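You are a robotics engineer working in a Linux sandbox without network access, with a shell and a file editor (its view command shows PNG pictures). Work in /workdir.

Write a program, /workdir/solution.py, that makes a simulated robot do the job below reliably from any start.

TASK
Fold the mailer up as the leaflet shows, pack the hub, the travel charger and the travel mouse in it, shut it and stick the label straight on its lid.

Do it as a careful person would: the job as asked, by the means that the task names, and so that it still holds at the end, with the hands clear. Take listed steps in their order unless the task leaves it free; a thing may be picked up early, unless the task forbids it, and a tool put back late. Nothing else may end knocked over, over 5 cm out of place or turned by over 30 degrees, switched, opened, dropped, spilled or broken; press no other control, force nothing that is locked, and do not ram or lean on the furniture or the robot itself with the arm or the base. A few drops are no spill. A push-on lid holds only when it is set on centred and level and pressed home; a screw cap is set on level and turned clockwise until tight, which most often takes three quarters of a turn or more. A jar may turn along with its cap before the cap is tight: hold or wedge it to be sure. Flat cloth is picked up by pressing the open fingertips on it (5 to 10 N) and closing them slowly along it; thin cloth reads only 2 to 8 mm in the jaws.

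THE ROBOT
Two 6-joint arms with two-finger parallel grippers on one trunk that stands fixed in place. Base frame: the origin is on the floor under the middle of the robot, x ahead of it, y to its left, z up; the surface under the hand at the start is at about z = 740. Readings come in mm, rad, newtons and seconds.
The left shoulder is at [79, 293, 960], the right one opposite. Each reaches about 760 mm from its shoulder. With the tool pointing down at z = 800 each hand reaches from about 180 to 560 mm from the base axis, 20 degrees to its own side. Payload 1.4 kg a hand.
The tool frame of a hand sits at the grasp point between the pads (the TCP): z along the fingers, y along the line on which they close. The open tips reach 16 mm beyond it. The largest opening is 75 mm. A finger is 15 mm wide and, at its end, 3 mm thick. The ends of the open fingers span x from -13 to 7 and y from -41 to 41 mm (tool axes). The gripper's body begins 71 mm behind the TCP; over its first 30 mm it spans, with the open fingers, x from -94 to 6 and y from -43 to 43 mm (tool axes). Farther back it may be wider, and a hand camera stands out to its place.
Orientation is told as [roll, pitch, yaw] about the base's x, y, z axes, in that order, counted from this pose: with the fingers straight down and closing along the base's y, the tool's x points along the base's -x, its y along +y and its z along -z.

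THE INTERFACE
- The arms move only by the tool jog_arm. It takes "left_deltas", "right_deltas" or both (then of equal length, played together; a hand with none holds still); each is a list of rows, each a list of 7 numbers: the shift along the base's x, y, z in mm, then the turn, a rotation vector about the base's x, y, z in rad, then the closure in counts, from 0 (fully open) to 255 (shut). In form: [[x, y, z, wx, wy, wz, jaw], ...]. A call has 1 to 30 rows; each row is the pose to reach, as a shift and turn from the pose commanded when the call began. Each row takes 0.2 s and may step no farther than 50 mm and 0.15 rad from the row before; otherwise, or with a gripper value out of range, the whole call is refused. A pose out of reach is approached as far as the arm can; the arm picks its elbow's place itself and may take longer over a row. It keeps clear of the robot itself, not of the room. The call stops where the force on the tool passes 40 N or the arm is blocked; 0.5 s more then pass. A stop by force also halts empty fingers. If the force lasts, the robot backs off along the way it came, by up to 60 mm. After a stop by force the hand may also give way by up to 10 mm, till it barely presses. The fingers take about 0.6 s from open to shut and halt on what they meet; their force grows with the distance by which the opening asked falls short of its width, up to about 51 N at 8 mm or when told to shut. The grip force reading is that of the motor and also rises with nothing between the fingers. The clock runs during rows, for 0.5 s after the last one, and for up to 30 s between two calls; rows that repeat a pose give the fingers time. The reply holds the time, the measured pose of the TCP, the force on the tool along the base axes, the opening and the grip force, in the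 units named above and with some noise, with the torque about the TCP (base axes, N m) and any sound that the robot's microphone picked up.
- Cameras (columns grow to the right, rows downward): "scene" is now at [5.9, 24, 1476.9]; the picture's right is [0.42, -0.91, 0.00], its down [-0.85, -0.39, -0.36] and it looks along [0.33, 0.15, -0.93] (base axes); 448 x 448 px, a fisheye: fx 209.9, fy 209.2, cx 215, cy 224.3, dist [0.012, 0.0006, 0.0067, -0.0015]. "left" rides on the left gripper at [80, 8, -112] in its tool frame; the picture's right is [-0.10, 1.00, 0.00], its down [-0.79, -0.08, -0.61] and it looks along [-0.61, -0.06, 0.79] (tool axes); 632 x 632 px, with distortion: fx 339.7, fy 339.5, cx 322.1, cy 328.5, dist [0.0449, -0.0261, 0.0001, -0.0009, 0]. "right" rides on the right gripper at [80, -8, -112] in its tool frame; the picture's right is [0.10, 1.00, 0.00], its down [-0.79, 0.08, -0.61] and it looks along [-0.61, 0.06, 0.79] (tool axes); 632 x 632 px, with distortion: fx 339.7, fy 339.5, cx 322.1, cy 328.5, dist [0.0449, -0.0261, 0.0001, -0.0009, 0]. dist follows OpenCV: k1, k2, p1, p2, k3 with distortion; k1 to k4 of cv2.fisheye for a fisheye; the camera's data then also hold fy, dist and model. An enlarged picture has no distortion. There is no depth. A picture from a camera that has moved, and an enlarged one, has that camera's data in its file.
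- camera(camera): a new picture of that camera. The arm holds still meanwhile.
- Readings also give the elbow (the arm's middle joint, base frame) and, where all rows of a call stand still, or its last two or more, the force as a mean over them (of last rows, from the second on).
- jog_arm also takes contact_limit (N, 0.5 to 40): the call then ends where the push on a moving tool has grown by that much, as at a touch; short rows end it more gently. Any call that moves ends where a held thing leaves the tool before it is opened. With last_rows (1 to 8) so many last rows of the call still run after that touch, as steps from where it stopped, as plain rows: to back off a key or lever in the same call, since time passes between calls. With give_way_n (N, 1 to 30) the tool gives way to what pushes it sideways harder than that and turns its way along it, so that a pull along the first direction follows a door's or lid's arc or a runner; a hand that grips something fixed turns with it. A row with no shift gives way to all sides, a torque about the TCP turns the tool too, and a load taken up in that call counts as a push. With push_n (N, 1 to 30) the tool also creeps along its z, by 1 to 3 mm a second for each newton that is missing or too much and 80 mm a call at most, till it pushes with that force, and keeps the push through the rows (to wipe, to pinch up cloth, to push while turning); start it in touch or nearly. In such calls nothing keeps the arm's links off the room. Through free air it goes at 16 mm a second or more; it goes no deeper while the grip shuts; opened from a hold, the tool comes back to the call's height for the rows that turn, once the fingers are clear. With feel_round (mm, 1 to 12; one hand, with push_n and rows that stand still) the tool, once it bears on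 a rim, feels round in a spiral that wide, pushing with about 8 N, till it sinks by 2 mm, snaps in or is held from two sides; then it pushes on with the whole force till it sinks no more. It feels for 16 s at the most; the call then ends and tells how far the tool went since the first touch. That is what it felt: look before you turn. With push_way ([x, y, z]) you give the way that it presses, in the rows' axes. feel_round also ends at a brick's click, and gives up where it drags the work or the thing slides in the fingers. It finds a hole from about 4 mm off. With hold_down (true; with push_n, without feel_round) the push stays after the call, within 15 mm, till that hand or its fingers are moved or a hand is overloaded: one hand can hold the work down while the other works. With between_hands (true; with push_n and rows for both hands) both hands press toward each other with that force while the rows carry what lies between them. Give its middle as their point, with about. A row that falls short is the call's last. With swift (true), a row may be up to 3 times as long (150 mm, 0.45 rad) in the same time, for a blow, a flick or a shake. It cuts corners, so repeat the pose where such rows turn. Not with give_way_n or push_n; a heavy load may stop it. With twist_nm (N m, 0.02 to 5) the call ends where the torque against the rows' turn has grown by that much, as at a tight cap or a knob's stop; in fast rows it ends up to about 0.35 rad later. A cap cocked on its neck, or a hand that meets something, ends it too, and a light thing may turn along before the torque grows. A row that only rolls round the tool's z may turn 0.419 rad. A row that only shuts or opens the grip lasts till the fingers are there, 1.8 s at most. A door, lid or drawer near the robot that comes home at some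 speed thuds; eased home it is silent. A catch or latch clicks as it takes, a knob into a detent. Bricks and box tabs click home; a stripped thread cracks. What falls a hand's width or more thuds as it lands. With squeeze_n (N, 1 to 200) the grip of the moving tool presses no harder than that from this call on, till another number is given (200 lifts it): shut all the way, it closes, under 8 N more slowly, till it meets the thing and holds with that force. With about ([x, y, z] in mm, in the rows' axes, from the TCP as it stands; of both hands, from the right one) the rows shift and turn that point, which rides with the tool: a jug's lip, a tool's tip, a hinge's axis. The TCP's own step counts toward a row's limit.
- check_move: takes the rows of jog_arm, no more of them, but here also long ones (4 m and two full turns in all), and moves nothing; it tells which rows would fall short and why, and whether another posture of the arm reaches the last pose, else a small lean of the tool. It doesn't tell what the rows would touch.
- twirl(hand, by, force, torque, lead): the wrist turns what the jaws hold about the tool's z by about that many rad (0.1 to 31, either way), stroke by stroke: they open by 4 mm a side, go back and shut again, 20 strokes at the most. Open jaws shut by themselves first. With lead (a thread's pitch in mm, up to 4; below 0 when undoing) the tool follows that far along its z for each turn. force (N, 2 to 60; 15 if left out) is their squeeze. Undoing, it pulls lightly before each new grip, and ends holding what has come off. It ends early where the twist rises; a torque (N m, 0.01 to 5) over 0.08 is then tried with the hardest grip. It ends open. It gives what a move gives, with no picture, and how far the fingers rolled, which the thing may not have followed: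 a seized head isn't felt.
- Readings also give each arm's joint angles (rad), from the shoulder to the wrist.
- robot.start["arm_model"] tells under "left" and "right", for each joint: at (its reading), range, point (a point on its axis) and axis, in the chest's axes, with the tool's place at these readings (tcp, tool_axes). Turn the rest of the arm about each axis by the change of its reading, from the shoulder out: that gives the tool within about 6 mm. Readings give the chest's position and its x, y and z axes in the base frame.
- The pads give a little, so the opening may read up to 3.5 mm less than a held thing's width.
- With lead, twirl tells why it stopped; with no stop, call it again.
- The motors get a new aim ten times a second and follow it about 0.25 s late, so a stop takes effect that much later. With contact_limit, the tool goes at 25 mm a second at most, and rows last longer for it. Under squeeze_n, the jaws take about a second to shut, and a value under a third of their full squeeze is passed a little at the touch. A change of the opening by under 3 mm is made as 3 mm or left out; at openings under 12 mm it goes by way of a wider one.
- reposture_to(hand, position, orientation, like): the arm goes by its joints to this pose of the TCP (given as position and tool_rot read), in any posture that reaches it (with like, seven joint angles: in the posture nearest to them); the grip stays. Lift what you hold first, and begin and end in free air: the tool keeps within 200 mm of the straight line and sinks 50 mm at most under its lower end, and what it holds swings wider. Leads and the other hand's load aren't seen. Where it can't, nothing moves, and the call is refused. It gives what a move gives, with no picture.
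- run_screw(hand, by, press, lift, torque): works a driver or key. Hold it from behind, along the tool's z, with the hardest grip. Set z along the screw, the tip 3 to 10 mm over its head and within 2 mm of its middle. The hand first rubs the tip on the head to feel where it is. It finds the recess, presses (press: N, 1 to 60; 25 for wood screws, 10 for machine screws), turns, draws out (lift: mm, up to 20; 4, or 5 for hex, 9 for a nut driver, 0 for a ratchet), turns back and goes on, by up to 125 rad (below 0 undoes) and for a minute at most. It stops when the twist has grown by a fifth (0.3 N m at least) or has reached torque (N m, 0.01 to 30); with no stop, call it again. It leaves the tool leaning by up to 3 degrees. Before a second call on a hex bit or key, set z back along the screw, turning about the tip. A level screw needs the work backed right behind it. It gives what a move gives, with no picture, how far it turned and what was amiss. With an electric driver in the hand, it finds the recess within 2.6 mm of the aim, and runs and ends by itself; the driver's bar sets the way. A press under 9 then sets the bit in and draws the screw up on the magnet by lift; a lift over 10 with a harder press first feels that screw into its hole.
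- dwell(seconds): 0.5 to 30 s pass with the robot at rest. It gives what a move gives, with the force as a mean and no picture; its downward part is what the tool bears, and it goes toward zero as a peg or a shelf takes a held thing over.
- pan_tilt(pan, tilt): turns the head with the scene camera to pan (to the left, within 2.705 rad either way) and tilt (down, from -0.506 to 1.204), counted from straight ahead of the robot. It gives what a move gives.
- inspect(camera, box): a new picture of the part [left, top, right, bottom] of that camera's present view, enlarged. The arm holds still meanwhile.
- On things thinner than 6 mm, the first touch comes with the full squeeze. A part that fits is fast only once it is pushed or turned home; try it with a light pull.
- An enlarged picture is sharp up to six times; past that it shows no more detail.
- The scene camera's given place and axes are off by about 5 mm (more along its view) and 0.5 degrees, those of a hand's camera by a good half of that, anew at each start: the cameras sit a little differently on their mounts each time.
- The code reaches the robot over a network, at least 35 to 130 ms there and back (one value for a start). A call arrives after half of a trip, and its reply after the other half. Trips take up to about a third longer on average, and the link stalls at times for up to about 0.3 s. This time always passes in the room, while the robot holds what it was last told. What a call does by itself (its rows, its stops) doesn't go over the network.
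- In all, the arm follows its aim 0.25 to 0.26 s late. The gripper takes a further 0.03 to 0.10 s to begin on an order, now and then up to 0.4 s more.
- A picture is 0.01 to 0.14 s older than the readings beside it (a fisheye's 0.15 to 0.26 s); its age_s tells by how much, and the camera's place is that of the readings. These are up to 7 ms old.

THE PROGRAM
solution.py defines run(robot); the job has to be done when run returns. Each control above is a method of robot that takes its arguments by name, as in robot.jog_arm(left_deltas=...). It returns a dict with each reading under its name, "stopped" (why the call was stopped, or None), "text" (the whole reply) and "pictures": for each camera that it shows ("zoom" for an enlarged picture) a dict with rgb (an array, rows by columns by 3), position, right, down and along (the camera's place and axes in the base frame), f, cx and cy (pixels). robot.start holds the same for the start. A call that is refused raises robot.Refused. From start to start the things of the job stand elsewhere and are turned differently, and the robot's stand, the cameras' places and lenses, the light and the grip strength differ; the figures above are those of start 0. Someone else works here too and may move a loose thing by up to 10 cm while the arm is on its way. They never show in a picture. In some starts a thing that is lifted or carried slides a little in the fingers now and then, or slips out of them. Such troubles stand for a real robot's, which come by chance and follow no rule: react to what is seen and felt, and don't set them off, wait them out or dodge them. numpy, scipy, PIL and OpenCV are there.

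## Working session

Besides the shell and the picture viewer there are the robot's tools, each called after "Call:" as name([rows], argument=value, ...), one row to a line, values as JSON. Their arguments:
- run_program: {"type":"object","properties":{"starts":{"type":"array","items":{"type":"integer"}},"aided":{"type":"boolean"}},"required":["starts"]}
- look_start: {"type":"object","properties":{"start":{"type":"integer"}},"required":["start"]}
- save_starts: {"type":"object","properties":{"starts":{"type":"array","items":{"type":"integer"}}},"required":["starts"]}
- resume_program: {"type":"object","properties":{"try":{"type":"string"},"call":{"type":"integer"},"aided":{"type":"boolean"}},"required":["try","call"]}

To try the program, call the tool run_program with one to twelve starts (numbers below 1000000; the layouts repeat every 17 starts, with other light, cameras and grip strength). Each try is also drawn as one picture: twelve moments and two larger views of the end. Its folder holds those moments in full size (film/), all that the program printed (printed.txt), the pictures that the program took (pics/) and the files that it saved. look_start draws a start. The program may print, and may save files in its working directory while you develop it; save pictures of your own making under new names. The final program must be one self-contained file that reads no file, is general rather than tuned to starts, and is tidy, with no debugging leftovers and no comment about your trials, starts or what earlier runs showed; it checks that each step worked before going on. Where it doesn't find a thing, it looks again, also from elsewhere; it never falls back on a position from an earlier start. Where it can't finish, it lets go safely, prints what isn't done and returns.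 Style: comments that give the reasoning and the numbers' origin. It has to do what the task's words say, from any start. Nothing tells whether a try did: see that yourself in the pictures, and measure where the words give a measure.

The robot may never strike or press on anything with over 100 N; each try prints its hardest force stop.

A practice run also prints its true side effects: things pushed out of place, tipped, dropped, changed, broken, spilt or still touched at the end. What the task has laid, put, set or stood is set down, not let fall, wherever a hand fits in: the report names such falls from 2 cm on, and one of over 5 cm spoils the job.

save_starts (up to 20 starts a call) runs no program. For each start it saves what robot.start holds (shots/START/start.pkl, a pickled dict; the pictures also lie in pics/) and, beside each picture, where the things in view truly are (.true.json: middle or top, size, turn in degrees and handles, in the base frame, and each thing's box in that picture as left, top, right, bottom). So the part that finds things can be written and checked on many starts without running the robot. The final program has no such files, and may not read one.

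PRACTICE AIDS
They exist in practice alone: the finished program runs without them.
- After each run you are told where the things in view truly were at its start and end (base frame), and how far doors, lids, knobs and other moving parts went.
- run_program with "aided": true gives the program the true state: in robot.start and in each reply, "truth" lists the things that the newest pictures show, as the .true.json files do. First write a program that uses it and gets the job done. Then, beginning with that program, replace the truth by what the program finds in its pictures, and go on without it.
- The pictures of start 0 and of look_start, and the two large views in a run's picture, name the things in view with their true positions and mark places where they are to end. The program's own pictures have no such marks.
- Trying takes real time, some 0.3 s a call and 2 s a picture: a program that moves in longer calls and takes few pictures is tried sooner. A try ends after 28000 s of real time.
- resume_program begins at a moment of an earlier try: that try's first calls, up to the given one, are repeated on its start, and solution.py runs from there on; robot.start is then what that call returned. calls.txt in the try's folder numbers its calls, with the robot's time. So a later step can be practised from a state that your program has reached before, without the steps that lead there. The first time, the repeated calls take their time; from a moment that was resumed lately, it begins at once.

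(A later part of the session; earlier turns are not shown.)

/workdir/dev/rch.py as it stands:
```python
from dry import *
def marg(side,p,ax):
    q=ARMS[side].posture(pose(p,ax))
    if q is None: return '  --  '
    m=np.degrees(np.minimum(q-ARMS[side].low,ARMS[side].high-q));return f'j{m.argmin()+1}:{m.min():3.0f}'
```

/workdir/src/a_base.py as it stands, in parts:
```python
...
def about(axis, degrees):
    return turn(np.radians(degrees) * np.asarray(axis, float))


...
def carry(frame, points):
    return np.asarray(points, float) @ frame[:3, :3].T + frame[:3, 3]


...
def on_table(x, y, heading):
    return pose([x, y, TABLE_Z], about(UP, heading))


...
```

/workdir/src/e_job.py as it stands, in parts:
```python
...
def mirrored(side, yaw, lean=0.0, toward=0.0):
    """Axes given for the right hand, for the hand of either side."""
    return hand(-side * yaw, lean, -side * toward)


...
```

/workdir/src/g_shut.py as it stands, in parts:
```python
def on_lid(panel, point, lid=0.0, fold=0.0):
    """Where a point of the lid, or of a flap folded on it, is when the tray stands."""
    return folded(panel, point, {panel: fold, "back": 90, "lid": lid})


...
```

```bash
cd /workdir/dev; python3 - <<'E'
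from rch import *
for bx,by,h in [(353,-12,0),(353,30,0),(400,0,0),(420,0,0),(400,40,0),(400,0,-15),(380,0,-25)]:
  print(bx,by,h)
  for lean in (60,70,80):
    B=on_table(bx,by,h)
    print('  ',lean,[marg(-1,carry(B,on_lid('tuck',[260,-60-a,0],0,t)),B[:3,:3]@about([0,1,0],-t)@mirrored(-1,-90,lean,90)) for t,a in ((5,90),(5,0),(45,0),(90,0),(115,0),(70,60))])
print(np.degrees(ARMS[-1].low),np.degrees(ARMS[-1].high))
E
```

```text
353 -12 0
   60 ['j5: 27', 'j6: 12', 'j6: 16', '  --  ', '  --  ', 'j3: 20']
   70 ['j5: 17', 'j6:  8', 'j6: 14', '  --  ', '  --  ', 'j5: 13']
   80 ['j5:  9', '  --  ', 'j6:  8', '  --  ', '  --  ', 'j5:  4']
353 30 0
   60 ['j5: 27', 'j6:  0', 'j6:  9', '  --  ', '  --  ', 'j4: 16']
   70 ['j5: 17', '  --  ', 'j6:  7', '  --  ', '  --  ', 'j4: 17']
   80 ['j5:  7', '  --  ', 'j6:  0', '  --  ', '  --  ', 'j5: 11']
400 0 0
   60 ['j5: 27', 'j6: 10', 'j6: 15', '  --  ', '  --  ', 'j6: 27']
   70 ['j5: 17', 'j6:  6', 'j6: 13', '  --  ', '  --  ', 'j5: 16']
   80 ['j5:  8', '  --  ', 'j6:  7', 'j4:  4', '  --  ', 'j5:  6']
420 0 0
   60 ['j5: 27', 'j6: 11', 'j6: 16', '  --  ', '  --  ', 'j6: 27']
   70 ['j5: 17', 'j6:  7', 'j6: 14', 'j4:  2', '  --  ', 'j5: 16']
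   80 ['j5:  7', '  --  ', 'j6:  7', 'j4:  8', '  --  ', 'j5:  6']
400 40 0
   60 ['j6: 24', 'j6:  1', 'j6: 10', '  --  ', '  --  ', 'j4: 22']
   70 ['j5: 17', '  --  ', 'j6:  7', 'j4:  0', '  --  ', 'j5: 22']
   80 ['j5:  7', '  --  ', 'j6:  0', 'j4:  5', '  --  ', 'j5: 12']
400 0 -15
   60 ['j6: 10', '  --  ', 'j6:  2', '  --  ', '  --  ', 'j4:  6']
   70 ['j6:  6', '  --  ', '  --  ', '  --  ', '  --  ', 'j4:  5']
   80 ['  --  ', '  --  ', '  --  ', '  --  ', '  --  ', 'j4:  2']
380 0 -25
   60 ['  --  ', '  --  ', '  --  ', '  --  ', '  --  ', '  --  ']
   70 ['  --  ', '  --  ', '  --  ', '  --  ', '  --  ', '  --  ']
   80 ['  --  ', '  --  ', '  --  ', '  --  ', '  --  ', '  --  ']
[-146.9  -86.9    3.1  -86.9    3.1 -116.9] [171.9 116.9 173.9  86.9 176.9 116.9]
```

```bash
cd /workdir && wc -l src/*.py dev/*.py
```

```text
  131 src/a_base.py
   75 src/b_card.py
  257 src/c_arm.py
  129 src/d_blank.py
   82 src/e_job.py
  254 src/f_fold.py
   74 src/g_shut.py
    5 dev/aid.py
   54 dev/dry.py
   15 dev/edge.py
   13 dev/geo.py
   93 dev/harness.py
   88 dev/kin.py
   26 dev/lay.py
   87 dev/model.py
   15 dev/mont.py
   14 dev/opt.py
    5 dev/rch.py
   10 dev/rect.py
   20 dev/t1.py
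   12 dev/t10.py
    6 dev/t11.py
   10 dev/t12.py
   11 dev/t13.py
   24 dev/t2.py
   42 dev/t3.py
   29 dev/t4.py
   16 dev/t5.py
   21 dev/t6.py
   17 dev/t7.py
   24 dev/t8.py
    4 dev/t9.py
   14 dev/tab.py
   56 dev/vis.py
 1733 total
```

```bash
cd /workdir && cat src/a_base.py src/b_card.py src/c_arm.py
```

```text
"""Fold a roll-end mailer, pack three things in it, shut it and label it.

Lengths are mm. Angles are degrees, except joint angles and rotation vectors (rad).
"""
import re

import cv2
import numpy as np
from numpy.lib.stride_tricks import sliding_window_view
from scipy.ndimage import map_coordinates
from scipy.optimize import least_squares
from scipy.spatial.transform import Rotation

TABLE_Z = 740.0
LEFT, RIGHT = 1, -1                 # a side is the sign of y on that side
SIDES = (LEFT, RIGHT)
UP = np.array([0.0, 0.0, 1.0])


class Stuck(Exception):
    """A step did not work, nor did trying it again."""


# ---------------------------------------------------------------- geometry

def turn(vector):
    return cv2.Rodrigues(np.asarray(vector, float))[0]


def turn_vector(matrix):
    return Rotation.from_matrix(matrix).as_rotvec()


def about(axis, degrees):
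    return turn(np.radians(degrees) * np.asarray(axis, float))


def pose(place, axes=np.eye(3)):
    out = np.eye(4)
    out[:3, :3], out[:3, 3] = axes, place
    return out


def invert(frame):
    return pose(-frame[:3, :3].T @ frame[:3, 3], frame[:3, :3].T)


def carry(frame, points):
    return np.asarray(points, float) @ frame[:3, :3].T + frame[:3, 3]


def nudge(six):
    return pose(six[:3], turn(six[3:6]))


def blend(a, b, share):
    swing = turn_vector(b[:3, :3] @ a[:3, :3].T)
    return pose(a[:3, 3] + share * (b[:3, 3] - a[:3, 3]), turn(share * swing) @ a[:3, :3])


def apart(a, b):
    """Distance (mm) and angle (rad) between two poses."""
    cosine = (np.sum(a[:3, :3] * b[:3, :3]) - 1) / 2
    return np.linalg.norm(a[:3, 3] - b[:3, 3]), np.arccos(np.clip(cosine, -1, 1))


def on_table(x, y, heading):
    return pose([x, y, TABLE_Z], about(UP, heading))


def unit(vector):
    vector = np.asarray(vector, float)
    return vector / (np.linalg.norm(vector, axis=-1, keepdims=True) + 1e-12)


def cos(degrees):
    return np.cos(np.radians(degrees))


def sin(degrees):
    return np.sin(np.radians(degrees))


def bearing(vector):
    return np.degrees(np.arctan2(vector[1], vector[0]))


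def wrap(degrees, period=360):
    return (degrees + period / 2) % period - period / 2


# ---------------------------------------------------------------- pictures

class Picture:
    """A camera's picture with its lens, and the pose that the camera is believed to have had."""

    def __init__(self, data, frame=None):
        self.data, self.rgb = data, data["rgb"]
        axes = Rotation.from_matrix(np.c_[data["right"], data["down"], data["along"]])
        self.told = pose(data["position"], axes.as_matrix())
        self.frame = self.told if frame is None else frame

    def pixels(self, points, frame=None):
        data = self.data
        x, y, z = np.moveaxis(carry(invert(self.frame if frame is None else frame), points), -1, 0)
        k = data.get("dist")
        if data.get("model") == "fisheye":
            r = np.hypot(x, y) + 1e-9
            t = np.arctan2(r, z)
            scale = (t + k[0] * t ** 3 + k[1] * t ** 5 + k[2] * t ** 7 + k[3] * t ** 9) / r
            a, b = x * scale, y * scale
        else:
            a, b = x / np.maximum(z, 1e-3), y / np.maximum(z, 1e-3)
            if k is not None:
                r2 = np.minimum(a * a + b * b, 2.2)     # the polynomial holds only up to the corners
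                scale = 1 + k[0] * r2 + k[1] * r2 ** 2 + k[4] * r2 ** 3
                a, b = (a * scale + 2 * k[2] * a * b + k[3] * (r2 + 2 * a * a),
                        b * scale + k[2] * (r2 + 2 * b * b) + 2 * k[3] * a * b)
        # cx and cy count from a pixel's corner, array indices from its middle.
        return np.stack([data["cx"] - 0.5 + data["f"] * a,
                         data["cy"] - 0.5 + data.get("fy", data["f"]) * b], -1)

    def logs(self, blur=0.8):
        """Logarithms of red, green and blue: their differences don't depend on light or shade."""
        return np.log(cv2.GaussianBlur(self.rgb.astype(np.float32), (0, 0), blur) + 2)

    def sample(self, image, points):
        """The values of an image of this picture's size at a grid of points in the room."""
        at = self.pixels(points).astype(np.float32)
        return cv2.remap(image, at[..., 0], at[..., 1], cv2.INTER_LINEAR, borderValue=(np.nan,) * 3)


# ---------------------------------------------------------------- the mailer
# Its frame lies on the table under the middle of its floor: x toward the lid, y to the left, z up.
# The measures are those of the blank, taken from pictures of it straightened to the table's plane.

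CARD = 2.8                          # thickness; the creases turn about its middle
FLOOR_X, FLOOR_Y = 56.5, 103.2      # from the middle to the creases of the walls
WALL = 57.0                         # from a wall's crease to its top
LID, TUCK = 110.0, 50.4
EAR_Y, WING_Y = 100.0, 92.0         # creases of the ears and of the lid's wings
RIM, INNER = 7.0, 55.0              # top strip and inner leaf of a double side wall

# The left half of the blank's outline, from the tuck flap round to the thumb notch.
OUTLINE = np.array([
    (273.9, 0), (273.9, 67), (271, 77), (263.5, 84.4), (253.5, 87.3), (224, 87.3), (223, 92), (217, 92),
    (200, 140), (163, 140), (145.8, 130.3), (130.1, 118.4), (119.8, 105.3), (115.5, 92), (113.5, 92),
    (113, 100), (111.6, 101), (109.8, 127), (95.8, 152.3), (63, 152.3), (58.2, 149), (58.1, 160),
    (54.2, 160), (51.1, 222.2), (-51.1, 222.2), (-54.2, 160), (-58.1, 160), (-58.2, 149), (-63, 152.3),
    (-95.8, 152.3), (-109.8, 127), (-111.6, 101), (-113.4, 100), (-113.4, 11), (-105.5, 8), (-102, 0)])
OUTLINE = np.r_[OUTLINE, OUTLINE[-2:0:-1] * [1, -1]]


def rectangle(x0, x1, y0, y1):
    return [(x0, y0), (x1, y0), (x1, y1), (x0, y1)]


def list_panels():
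    """{panel: (the panel it hangs on, a point of its crease, the way it lies from there, its corners)}."""
    top, lid, rim = FLOOR_X + WALL, FLOOR_X + WALL + LID, FLOOR_Y + WALL
    tuck = [(273.9, 67), (271, 77), (263.5, 84.4), (253.5, 87.3), (lid, 87.3)]
    panels = {
        "floor": (None, (0, 0), (1, 0), rectangle(-FLOOR_X, FLOOR_X, -FLOOR_Y, FLOOR_Y)),
        "front": ("floor", (-FLOOR_X, 0), (-1, 0), rectangle(-top, -FLOOR_X, -EAR_Y, EAR_Y)),
        "back": ("floor", (FLOOR_X, 0), (1, 0), rectangle(FLOOR_X, top, -EAR_Y, EAR_Y)),
        "lid": ("back", (top, 0), (1, 0), rectangle(top, lid, -WING_Y, WING_Y)),
        "tuck": ("lid", (lid, 0), (1, 0), [(x, -y) for x, y in tuck[::-1]] + tuck)}
    ear = np.array([(58.2, EAR_Y), (111.6, EAR_Y), (109.8, 127), (95.8, 152.3), (63, 152.3), (58.2, 149)])
    wing = [(115.5, WING_Y), (217, WING_Y), (200, 140), (163, 140), (145.8, 130.3), (130.1, 118.4), (119.8, 105.3)]
    for side in SIDES:
        for name, parent, y, corners in [
                ("front ear", "front", EAR_Y, ear[::-1] * [-1, 1]),
                ("back ear", "back", EAR_Y, ear),
                ("wing", "lid", WING_Y, wing),
                ("outer", "floor", FLOOR_Y, rectangle(-58.1, 58.1, FLOOR_Y, rim)),
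                ("rim", ("outer", side), rim, rectangle(-54.2, 54.2, rim, rim + RIM)),
                ("inner", ("rim", side), rim + RIM, [(-54, rim + RIM), (54, rim + RIM), (51.1, 222.2), (-51.1, 222.2)])]:
            panels[name, side] = (parent, (0, side * y), (0, side), np.array(corners)[::side] * [1, side])
    return {name: (parent, np.r_[point, CARD / 2], np.r_[way, 0], np.array(corners, float))
            for name, (parent, point, way, corners) in panels.items()}


PANELS = list_panels()


def panel_frames(box, folds):
    """For each panel the pose that takes its points in the flat blank to where the folds put them."""
    frames = {None: box}
    for name, (parent, point, way, _) in PANELS.items():
        bend = about([way[1], -way[0], 0], folds.get(name, 0.0))
        frames[name] = frames[parent] @ pose(point - bend @ point, bend)
    del frames[None]
    return frames


def edge_points(corners, spacing, shortest=10.0):
    """Points along the edges of an anticlockwise polygon, and the outward normal at each."""
    points, normals = [], []
    for a, b in zip(corners, np.roll(corners, -1, 0)):
        length, way = np.linalg.norm(b - a), unit(b - a)
        if length >= shortest:
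            for t in np.linspace(2.5, length - 2.5, max(2, int(length / spacing))):
                points.append([*(a + way * t), 0])
                normals.append([way[1], -way[0], 0])
    return np.array(points), np.array(normals)


# ---------------------------------------------------------------- the arms

JOINTS = [0, 1, 3, 4, 5, 6]         # the third of the seven readings is no joint
STRAIGHT_DOWN = np.diag([-1.0, 1.0, -1.0])
TIP = pose([0, 0, 16])              # poses of a hand are those of the point between its fingers' ends
FULL_OPENING = 75.0
# Joint angles with the hand high up and outside the head camera's view of the table.
PARKED = np.array([-0.55, -0.05, 1.75, 1.40, 1.57, -0.5])
# N m for each rad that a joint lags behind its command, from pressing on the table.
STIFFNESS = np.array([300.0, 280.0, 250.0, 22.0, 15.0, 10.0])

# An arm's errors: the pose of its foot (6 numbers), the zero of each joint (6), the seat of its
# camera (6) and the sag of each joint (6, rad per N m). USUAL and SPREAD are what is expected.
FOOT, ZERO, SEAT, SAG = (slice(i, i + 6) for i in range(0, 24, 6))
USUAL = np.r_[np.zeros(18), 0, 0.001, 0.0003, 0.007, 0.007, 0]
SPREAD = np.r_[15, 15, 10, 0.02, 0.02, 1e-6, 0.02, 0.02, 0.02, 0.06, 0.06, 0.06,
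               3, 3, 4, 0.006, 0.006, 0.006, 1e-6, 0.0005, 0.0007, 0.002, 0.002, 1e-6]
PLAY = np.array([1.5, 0.5, 0.25, 0.3, 0.55, 0.4]) / 1000    # half the backlash of each gear
LINK_KG = np.array([1.47, 0.98, 0.47, 0.4, 0.6])            # rough; the sag is fitted against them


def hand(yaw=0.0, lean=0.0, toward=0.0):
    """Axes of a hand whose camera looks along yaw, leant so that its fingers point toward a bearing."""
    return about([sin(toward), -cos(toward), 0], lean) @ about(UP, yaw) @ STRAIGHT_DOWN


class Arm:
    def __init__(self, start, side):
        self.side, self.name = side, "left" if side == LEFT else "right"
        model = start["arm_model"][self.name]
        chest = pose(start["chest position"], np.transpose(start["chest axes"]))
        self.zero = np.array(model["at"])[JOINTS]
        self.low, self.high = np.array(model["range"])[JOINTS].T + [[0.02], [-0.02]]
        self.points = carry(chest, np.array(model["point"])[JOINTS])
        self.axes = unit(np.array(model["axis"])[JOINTS] @ chest[:3, :3].T)
        self.tool = chest @ pose(model["tcp"], Rotation.from_matrix(np.transpose(model["tool_axes"])).as_matrix())
        self.errors = USUAL.copy()
        self.sightings = []
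        self.finger_ends = []
        self.opening = FULL_OPENING
        self.read(start)
        self.mount = invert(self.reading) @ Picture(start["pictures"][self.name]).told
        self.goal = self.joints.copy()      # where the joints are meant to be ...
        self.push = np.zeros(3)             # ... the force meant for the fingertips there ...
        self.command = self.reading         # ... and the pose of the TCP that was asked for that
        self.trim = np.zeros(3)             # added to each command, for what the tool rests off it
        self.slack = np.zeros(6)            # how far each link trails its motor within the backlash

    def read(self, reply):
        turned = Rotation.from_euler("xyz", reply[self.name + "_tool_rot"]).as_matrix()
        self.reading = pose(reply[self.name + "_position"], turned @ STRAIGHT_DOWN)
        self.gap = reply[self.name + "_opening"]
        self.force = np.array(reply.get(self.name + "_mean force", reply[self.name + "_ft_force"]))
        # The pose is read more finely than the joints are, so the joints are worked out from it.
        coarse = np.array(reply[self.name + "_joint angles"])[JOINTS]
        self.joints = self.solve(self.reading, coarse, lambda q: self.chain(q)[0], limited=False)[0]

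    def chain(self, joints):
        """The TCP's pose as it would be read, and a point on and the direction of each joint's axis."""
        axes, place = np.eye(3), np.zeros(3)
        points, ways = np.empty((6, 3)), np.empty((6, 3))
        for i in range(6):
            points[i], ways[i] = axes @ self.points[i] + place, axes @ self.axes[i]
            axes = axes @ turn(self.axes[i] * (joints[i] - self.zero[i]))
            place = points[i] - axes @ self.points[i]
        return pose(place, axes) @ self.tool, points, ways

    def weight(self, joints):
        """The torque of the arm's own weight on each joint."""
        tool, points, ways = self.chain(joints)
        middles = np.r_[(points[1:4] + points[2:5]) / 2, points[5:], [carry(tool, [-44, 0, -90])]]
        mass = np.cumsum(LINK_KG[::-1])[::-1, None]
        lever = np.cumsum((middles * LINK_KG[:, None])[::-1], 0)[::-1] - mass * points[1:]
        return np.r_[0, 0.00981 * (lever[:, 0] * ways[1:, 1] - lever[:, 1] * ways[1:, 0])]

    def tip_at(self, joints, errors=None):
        """Where the fingertips truly are when the joints read so."""
        errors = self.errors if errors is None else errors
        foot = pose(self.points[0]) @ nudge(errors[FOOT]) @ pose(-self.points[0])
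        return foot @ self.chain(joints + errors[ZERO] + errors[SAG] * self.weight(joints))[0] @ TIP

    def camera_seat(self, errors=None):
        return invert(TIP) @ self.mount @ nudge((self.errors if errors is None else errors)[SEAT])

    @property
    def tip(self):
        return self.tip_at(self.joints - self.slack)

    @property
    def aim(self):
        return self.tip_at(self.goal)

    def solve(self, target, joints, forward=None, limited=True):
        """Joint angles near the given ones for a pose, and by how much (mm) they miss it."""
        forward = forward or self.tip_at
        for _ in range(40):
            now = forward(joints)
            # A turn is weighed by the 200 mm from the wrist to the fingers.
            miss = np.r_[target[:3, 3] - now[:3, 3], 200 * turn_vector(target[:3, :3] @ now[:3, :3].T)]
            if miss @ miss < 0.002:
                break
            tool, points, ways = self.chain(joints)
            slopes = np.c_[np.cross(ways, tool[:3, 3] - points), 200 * ways]
            step = np.linalg.solve(slopes @ slopes.T + 25 * np.eye(6), slopes @ miss)
            joints = joints + step * min(1, 0.4 / (abs(step).max() + 1e-9))
            if limited:
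                joints = np.clip(joints, self.low, self.high)
        return joints, np.linalg.norm(miss)

    def posture(self, target):
        """Joint angles for a pose with the elbow up and the wrist unflipped, or None if out of reach."""
        way = target[:2, 3] - self.points[0, :2]
        seed = np.array([-self.side * np.arctan2(way[1], way[0]), 0.6, 1.6, 0.8, 1.57, 0.0])
        joints, miss = self.solve(target, seed)
        return joints if miss < 1 else None

    def asked(self, joints, push):
        """The pose to command so that the soft joints press with that force where they are stopped."""
        tool, points, ways = self.chain(joints)
        torques = np.cross(ways, (tool @ TIP)[:3, 3] - points) @ push / 1000
        return pose(self.trim) @ self.chain(np.clip(joints + torques / STIFFNESS, self.low, self.high))[0]

    def row(self, to, opening):
        """The row of jog_arm for a pose of the TCP and an opening."""
        swing = turn_vector(to[:3, :3] @ self.command[:3, :3].T)
        return np.r_[(to - self.command)[:3, 3], swing, np.clip(255 * (1 - opening / FULL_OPENING), 0, 255)].tolist()

    # A plan is a list of steps (joints, push, opening), one for each 0.2 s.

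    def along(self, poses, speed=100.0, push=(0, 0, 0), opening=None):
        """Plan straight lines through the poses at a speed (mm/s); push and opening may be one for each."""
        pushes = np.broadcast_to(np.asarray(push, float), (len(poses), 3))
        openings = np.broadcast_to(self.opening if opening is None else opening, len(poses))
        plan, joints, last = [], self.goal, (self.aim, self.push, self.opening)
        for now in zip(poses, pushes, openings):
            far, wide = apart(last[0], now[0])
            # A push grows by 3 N a step at most, so that it doesn't come as a blow.
            count = int(np.ceil(max(max(far, 200 * wide) / (0.2 * speed), np.linalg.norm(now[1] - last[1]) / 3, 1)))
            for share in np.arange(1, count + 1) / count:
                joints, miss = self.solve(blend(last[0], now[0], share), joints)
                if miss > 6:
                    raise Stuck(f"the {self.name} hand can't reach {np.round(now[0][:3, 3])}")
                plan.append((joints, last[1] + share * (now[1] - last[1]), last[2] + share * (now[2] - last[2])))
            last = now
        return plan

    def swing(self, joints, opening=None):
        """Plan a move through free air by the joints."""
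        count = int(np.ceil(abs(joints - self.goal).max() / 0.12)) + 1
        opening = self.opening if opening is None else opening
        return [(self.goal + (joints - self.goal) * i / count, np.zeros(3), opening) for i in range(1, count + 1)]


def shorten(steps):
    """Divide steps {arm: (pose, opening)} so that none is longer than a row may be: 50 mm and 0.15 rad."""
    out, last = [], {arm: arm.command for arm in steps[0]}
    for step in steps:
        parts = int(max(max(np.divide(apart(last[arm], step[arm][0]), (48, 0.145))) for arm in step)) + 1
        out += [{arm: (blend(last[arm], to, (k + 1) / parts), opening) for arm, (to, opening) in step.items()}
                for k in range(parts)]
        last = {arm: step[arm][0] for arm in step}
    return out


class Rig:
    """The robot, with the errors of its arms and cameras taken out."""

    def __init__(self, robot):
        self.robot = robot
        self.arms = {side: Arm(robot.start, side) for side in SIDES}
        self.reply = robot.start
        self.head = None                # the head camera's whole picture; the head then stays put

    def note(self, reply):
        self.reply = reply
        for arm in self.arms.values():
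            arm.read(reply)
        return reply

    def anchor(self, arm):
        """Command the pose that the arm is in: rows count from the command, so it has to be known."""
        turned = Rotation.from_matrix(arm.reading[:3, :3] @ STRAIGHT_DOWN).as_euler("xyz")
        arm.command = arm.reading
        try:
            self.note(self.robot.reposture_to(hand=arm.name, position=arm.command[:3, 3].tolist(),
                                              orientation=turned.tolist(),
                                              like=self.reply[arm.name + "_joint angles"]))
        except self.robot.Refused:
            pass                        # the reading is within a millimetre or two of the command

    def play(self, plans, **options):
        """Run the plans {arm: plan} together. Returns what was heard meanwhile."""
        plans = {arm: plans.get(arm, [(arm.goal, arm.push, arm.opening)]) for arm in self.arms.values()}
        steps = [{} for _ in range(max(len(plan) for plan in plans.values()))]
        for arm, plan in plans.items():
            for i, step in enumerate(steps):
                joints, arm.push, arm.opening = plan[min(i, len(plan) - 1)]
                arm.slack, arm.goal = np.clip(arm.slack + joints - arm.goal, -PLAY, PLAY), joints
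                step[arm] = arm.asked(joints, arm.push), arm.opening
        heard, hitches = "", 0
        while steps:
            steps = shorten(steps)
            reply = self.note(self.robot.jog_arm(
                **{arm.name + "_deltas": [arm.row(*step[arm]) for step in steps[:30]] for arm in plans}, **options))
            heard, stopped = heard + reply["text"], reply["stopped"] or ""
            if not stopped and "out of reach" not in reply["text"]:
                for arm in plans:
                    arm.command = steps[:30][-1][arm][0]
                steps = steps[30:]
                continue
            for arm in plans:
                self.anchor(arm)
            # Card that gives way between the jaws is taken for a dropped thing; the move then goes on.
            hitches += 1
            if "left the tool" not in stopped or hitches > 8:
                for arm in plans:
                    arm.goal, arm.push = arm.joints.copy(), np.zeros(3)
                raise Stuck(f"a move ended early: {stopped or 'out of reach'}")
            row = re.search(r"row (\d+)", stopped)
            steps = steps[int(row[1]) - 1 if row else len(steps[:30]) - 1:]
        return heard

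    def move(self, arm, poses, speed=100.0, push=(0, 0, 0), opening=None, **options):
        return self.play({arm: arm.along(poses, speed, push, opening)}, **options)

    def settle(self, *arms):
        """In free air, take out what the hands have come to rest off their aims."""
        for _ in range(2):
            off = {arm: arm.aim[:3, 3] - arm.tip[:3, 3] for arm in arms}
            arms = [arm for arm in arms if np.linalg.norm(off[arm]) > 1.2]
            for arm in arms:
                arm.trim = np.clip(arm.trim + 0.8 * off[arm], -12, 12)
            if arms:
                self.play({arm: arm.along([arm.aim]) * 2 for arm in arms})

    def rest(self, seconds=0.5):
        self.note(self.robot.dwell(seconds=seconds))

    def aim_head(self, pan=0.0, tilt=1.1):
        self.note(self.robot.pan_tilt(pan=pan, tilt=tilt))
        self.rest()
        self.head = Picture(self.robot.camera(camera="scene")["pictures"]["scene"])

    def look(self, points):
        """An enlarged picture from the head that takes in the points."""
        at = self.head.pixels(points)
        size = self.head.rgb.shape[0]
        half = min(max(np.ptp(at, axis=0).max() / 2 + 2, 20), size / 2)
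        middle = np.clip((at.min(0) + at.max(0)) / 2, half, size - half)
        box = [int(v) for v in np.r_[middle - half, middle + half].round()]
        return Picture(self.robot.inspect(camera="scene", box=box)["pictures"]["zoom"], self.head.frame)

    def look_from(self, arm):
        data = self.robot.camera(camera=arm.name)["pictures"][arm.name]
        return Picture(data, arm.tip @ arm.camera_seat())
```

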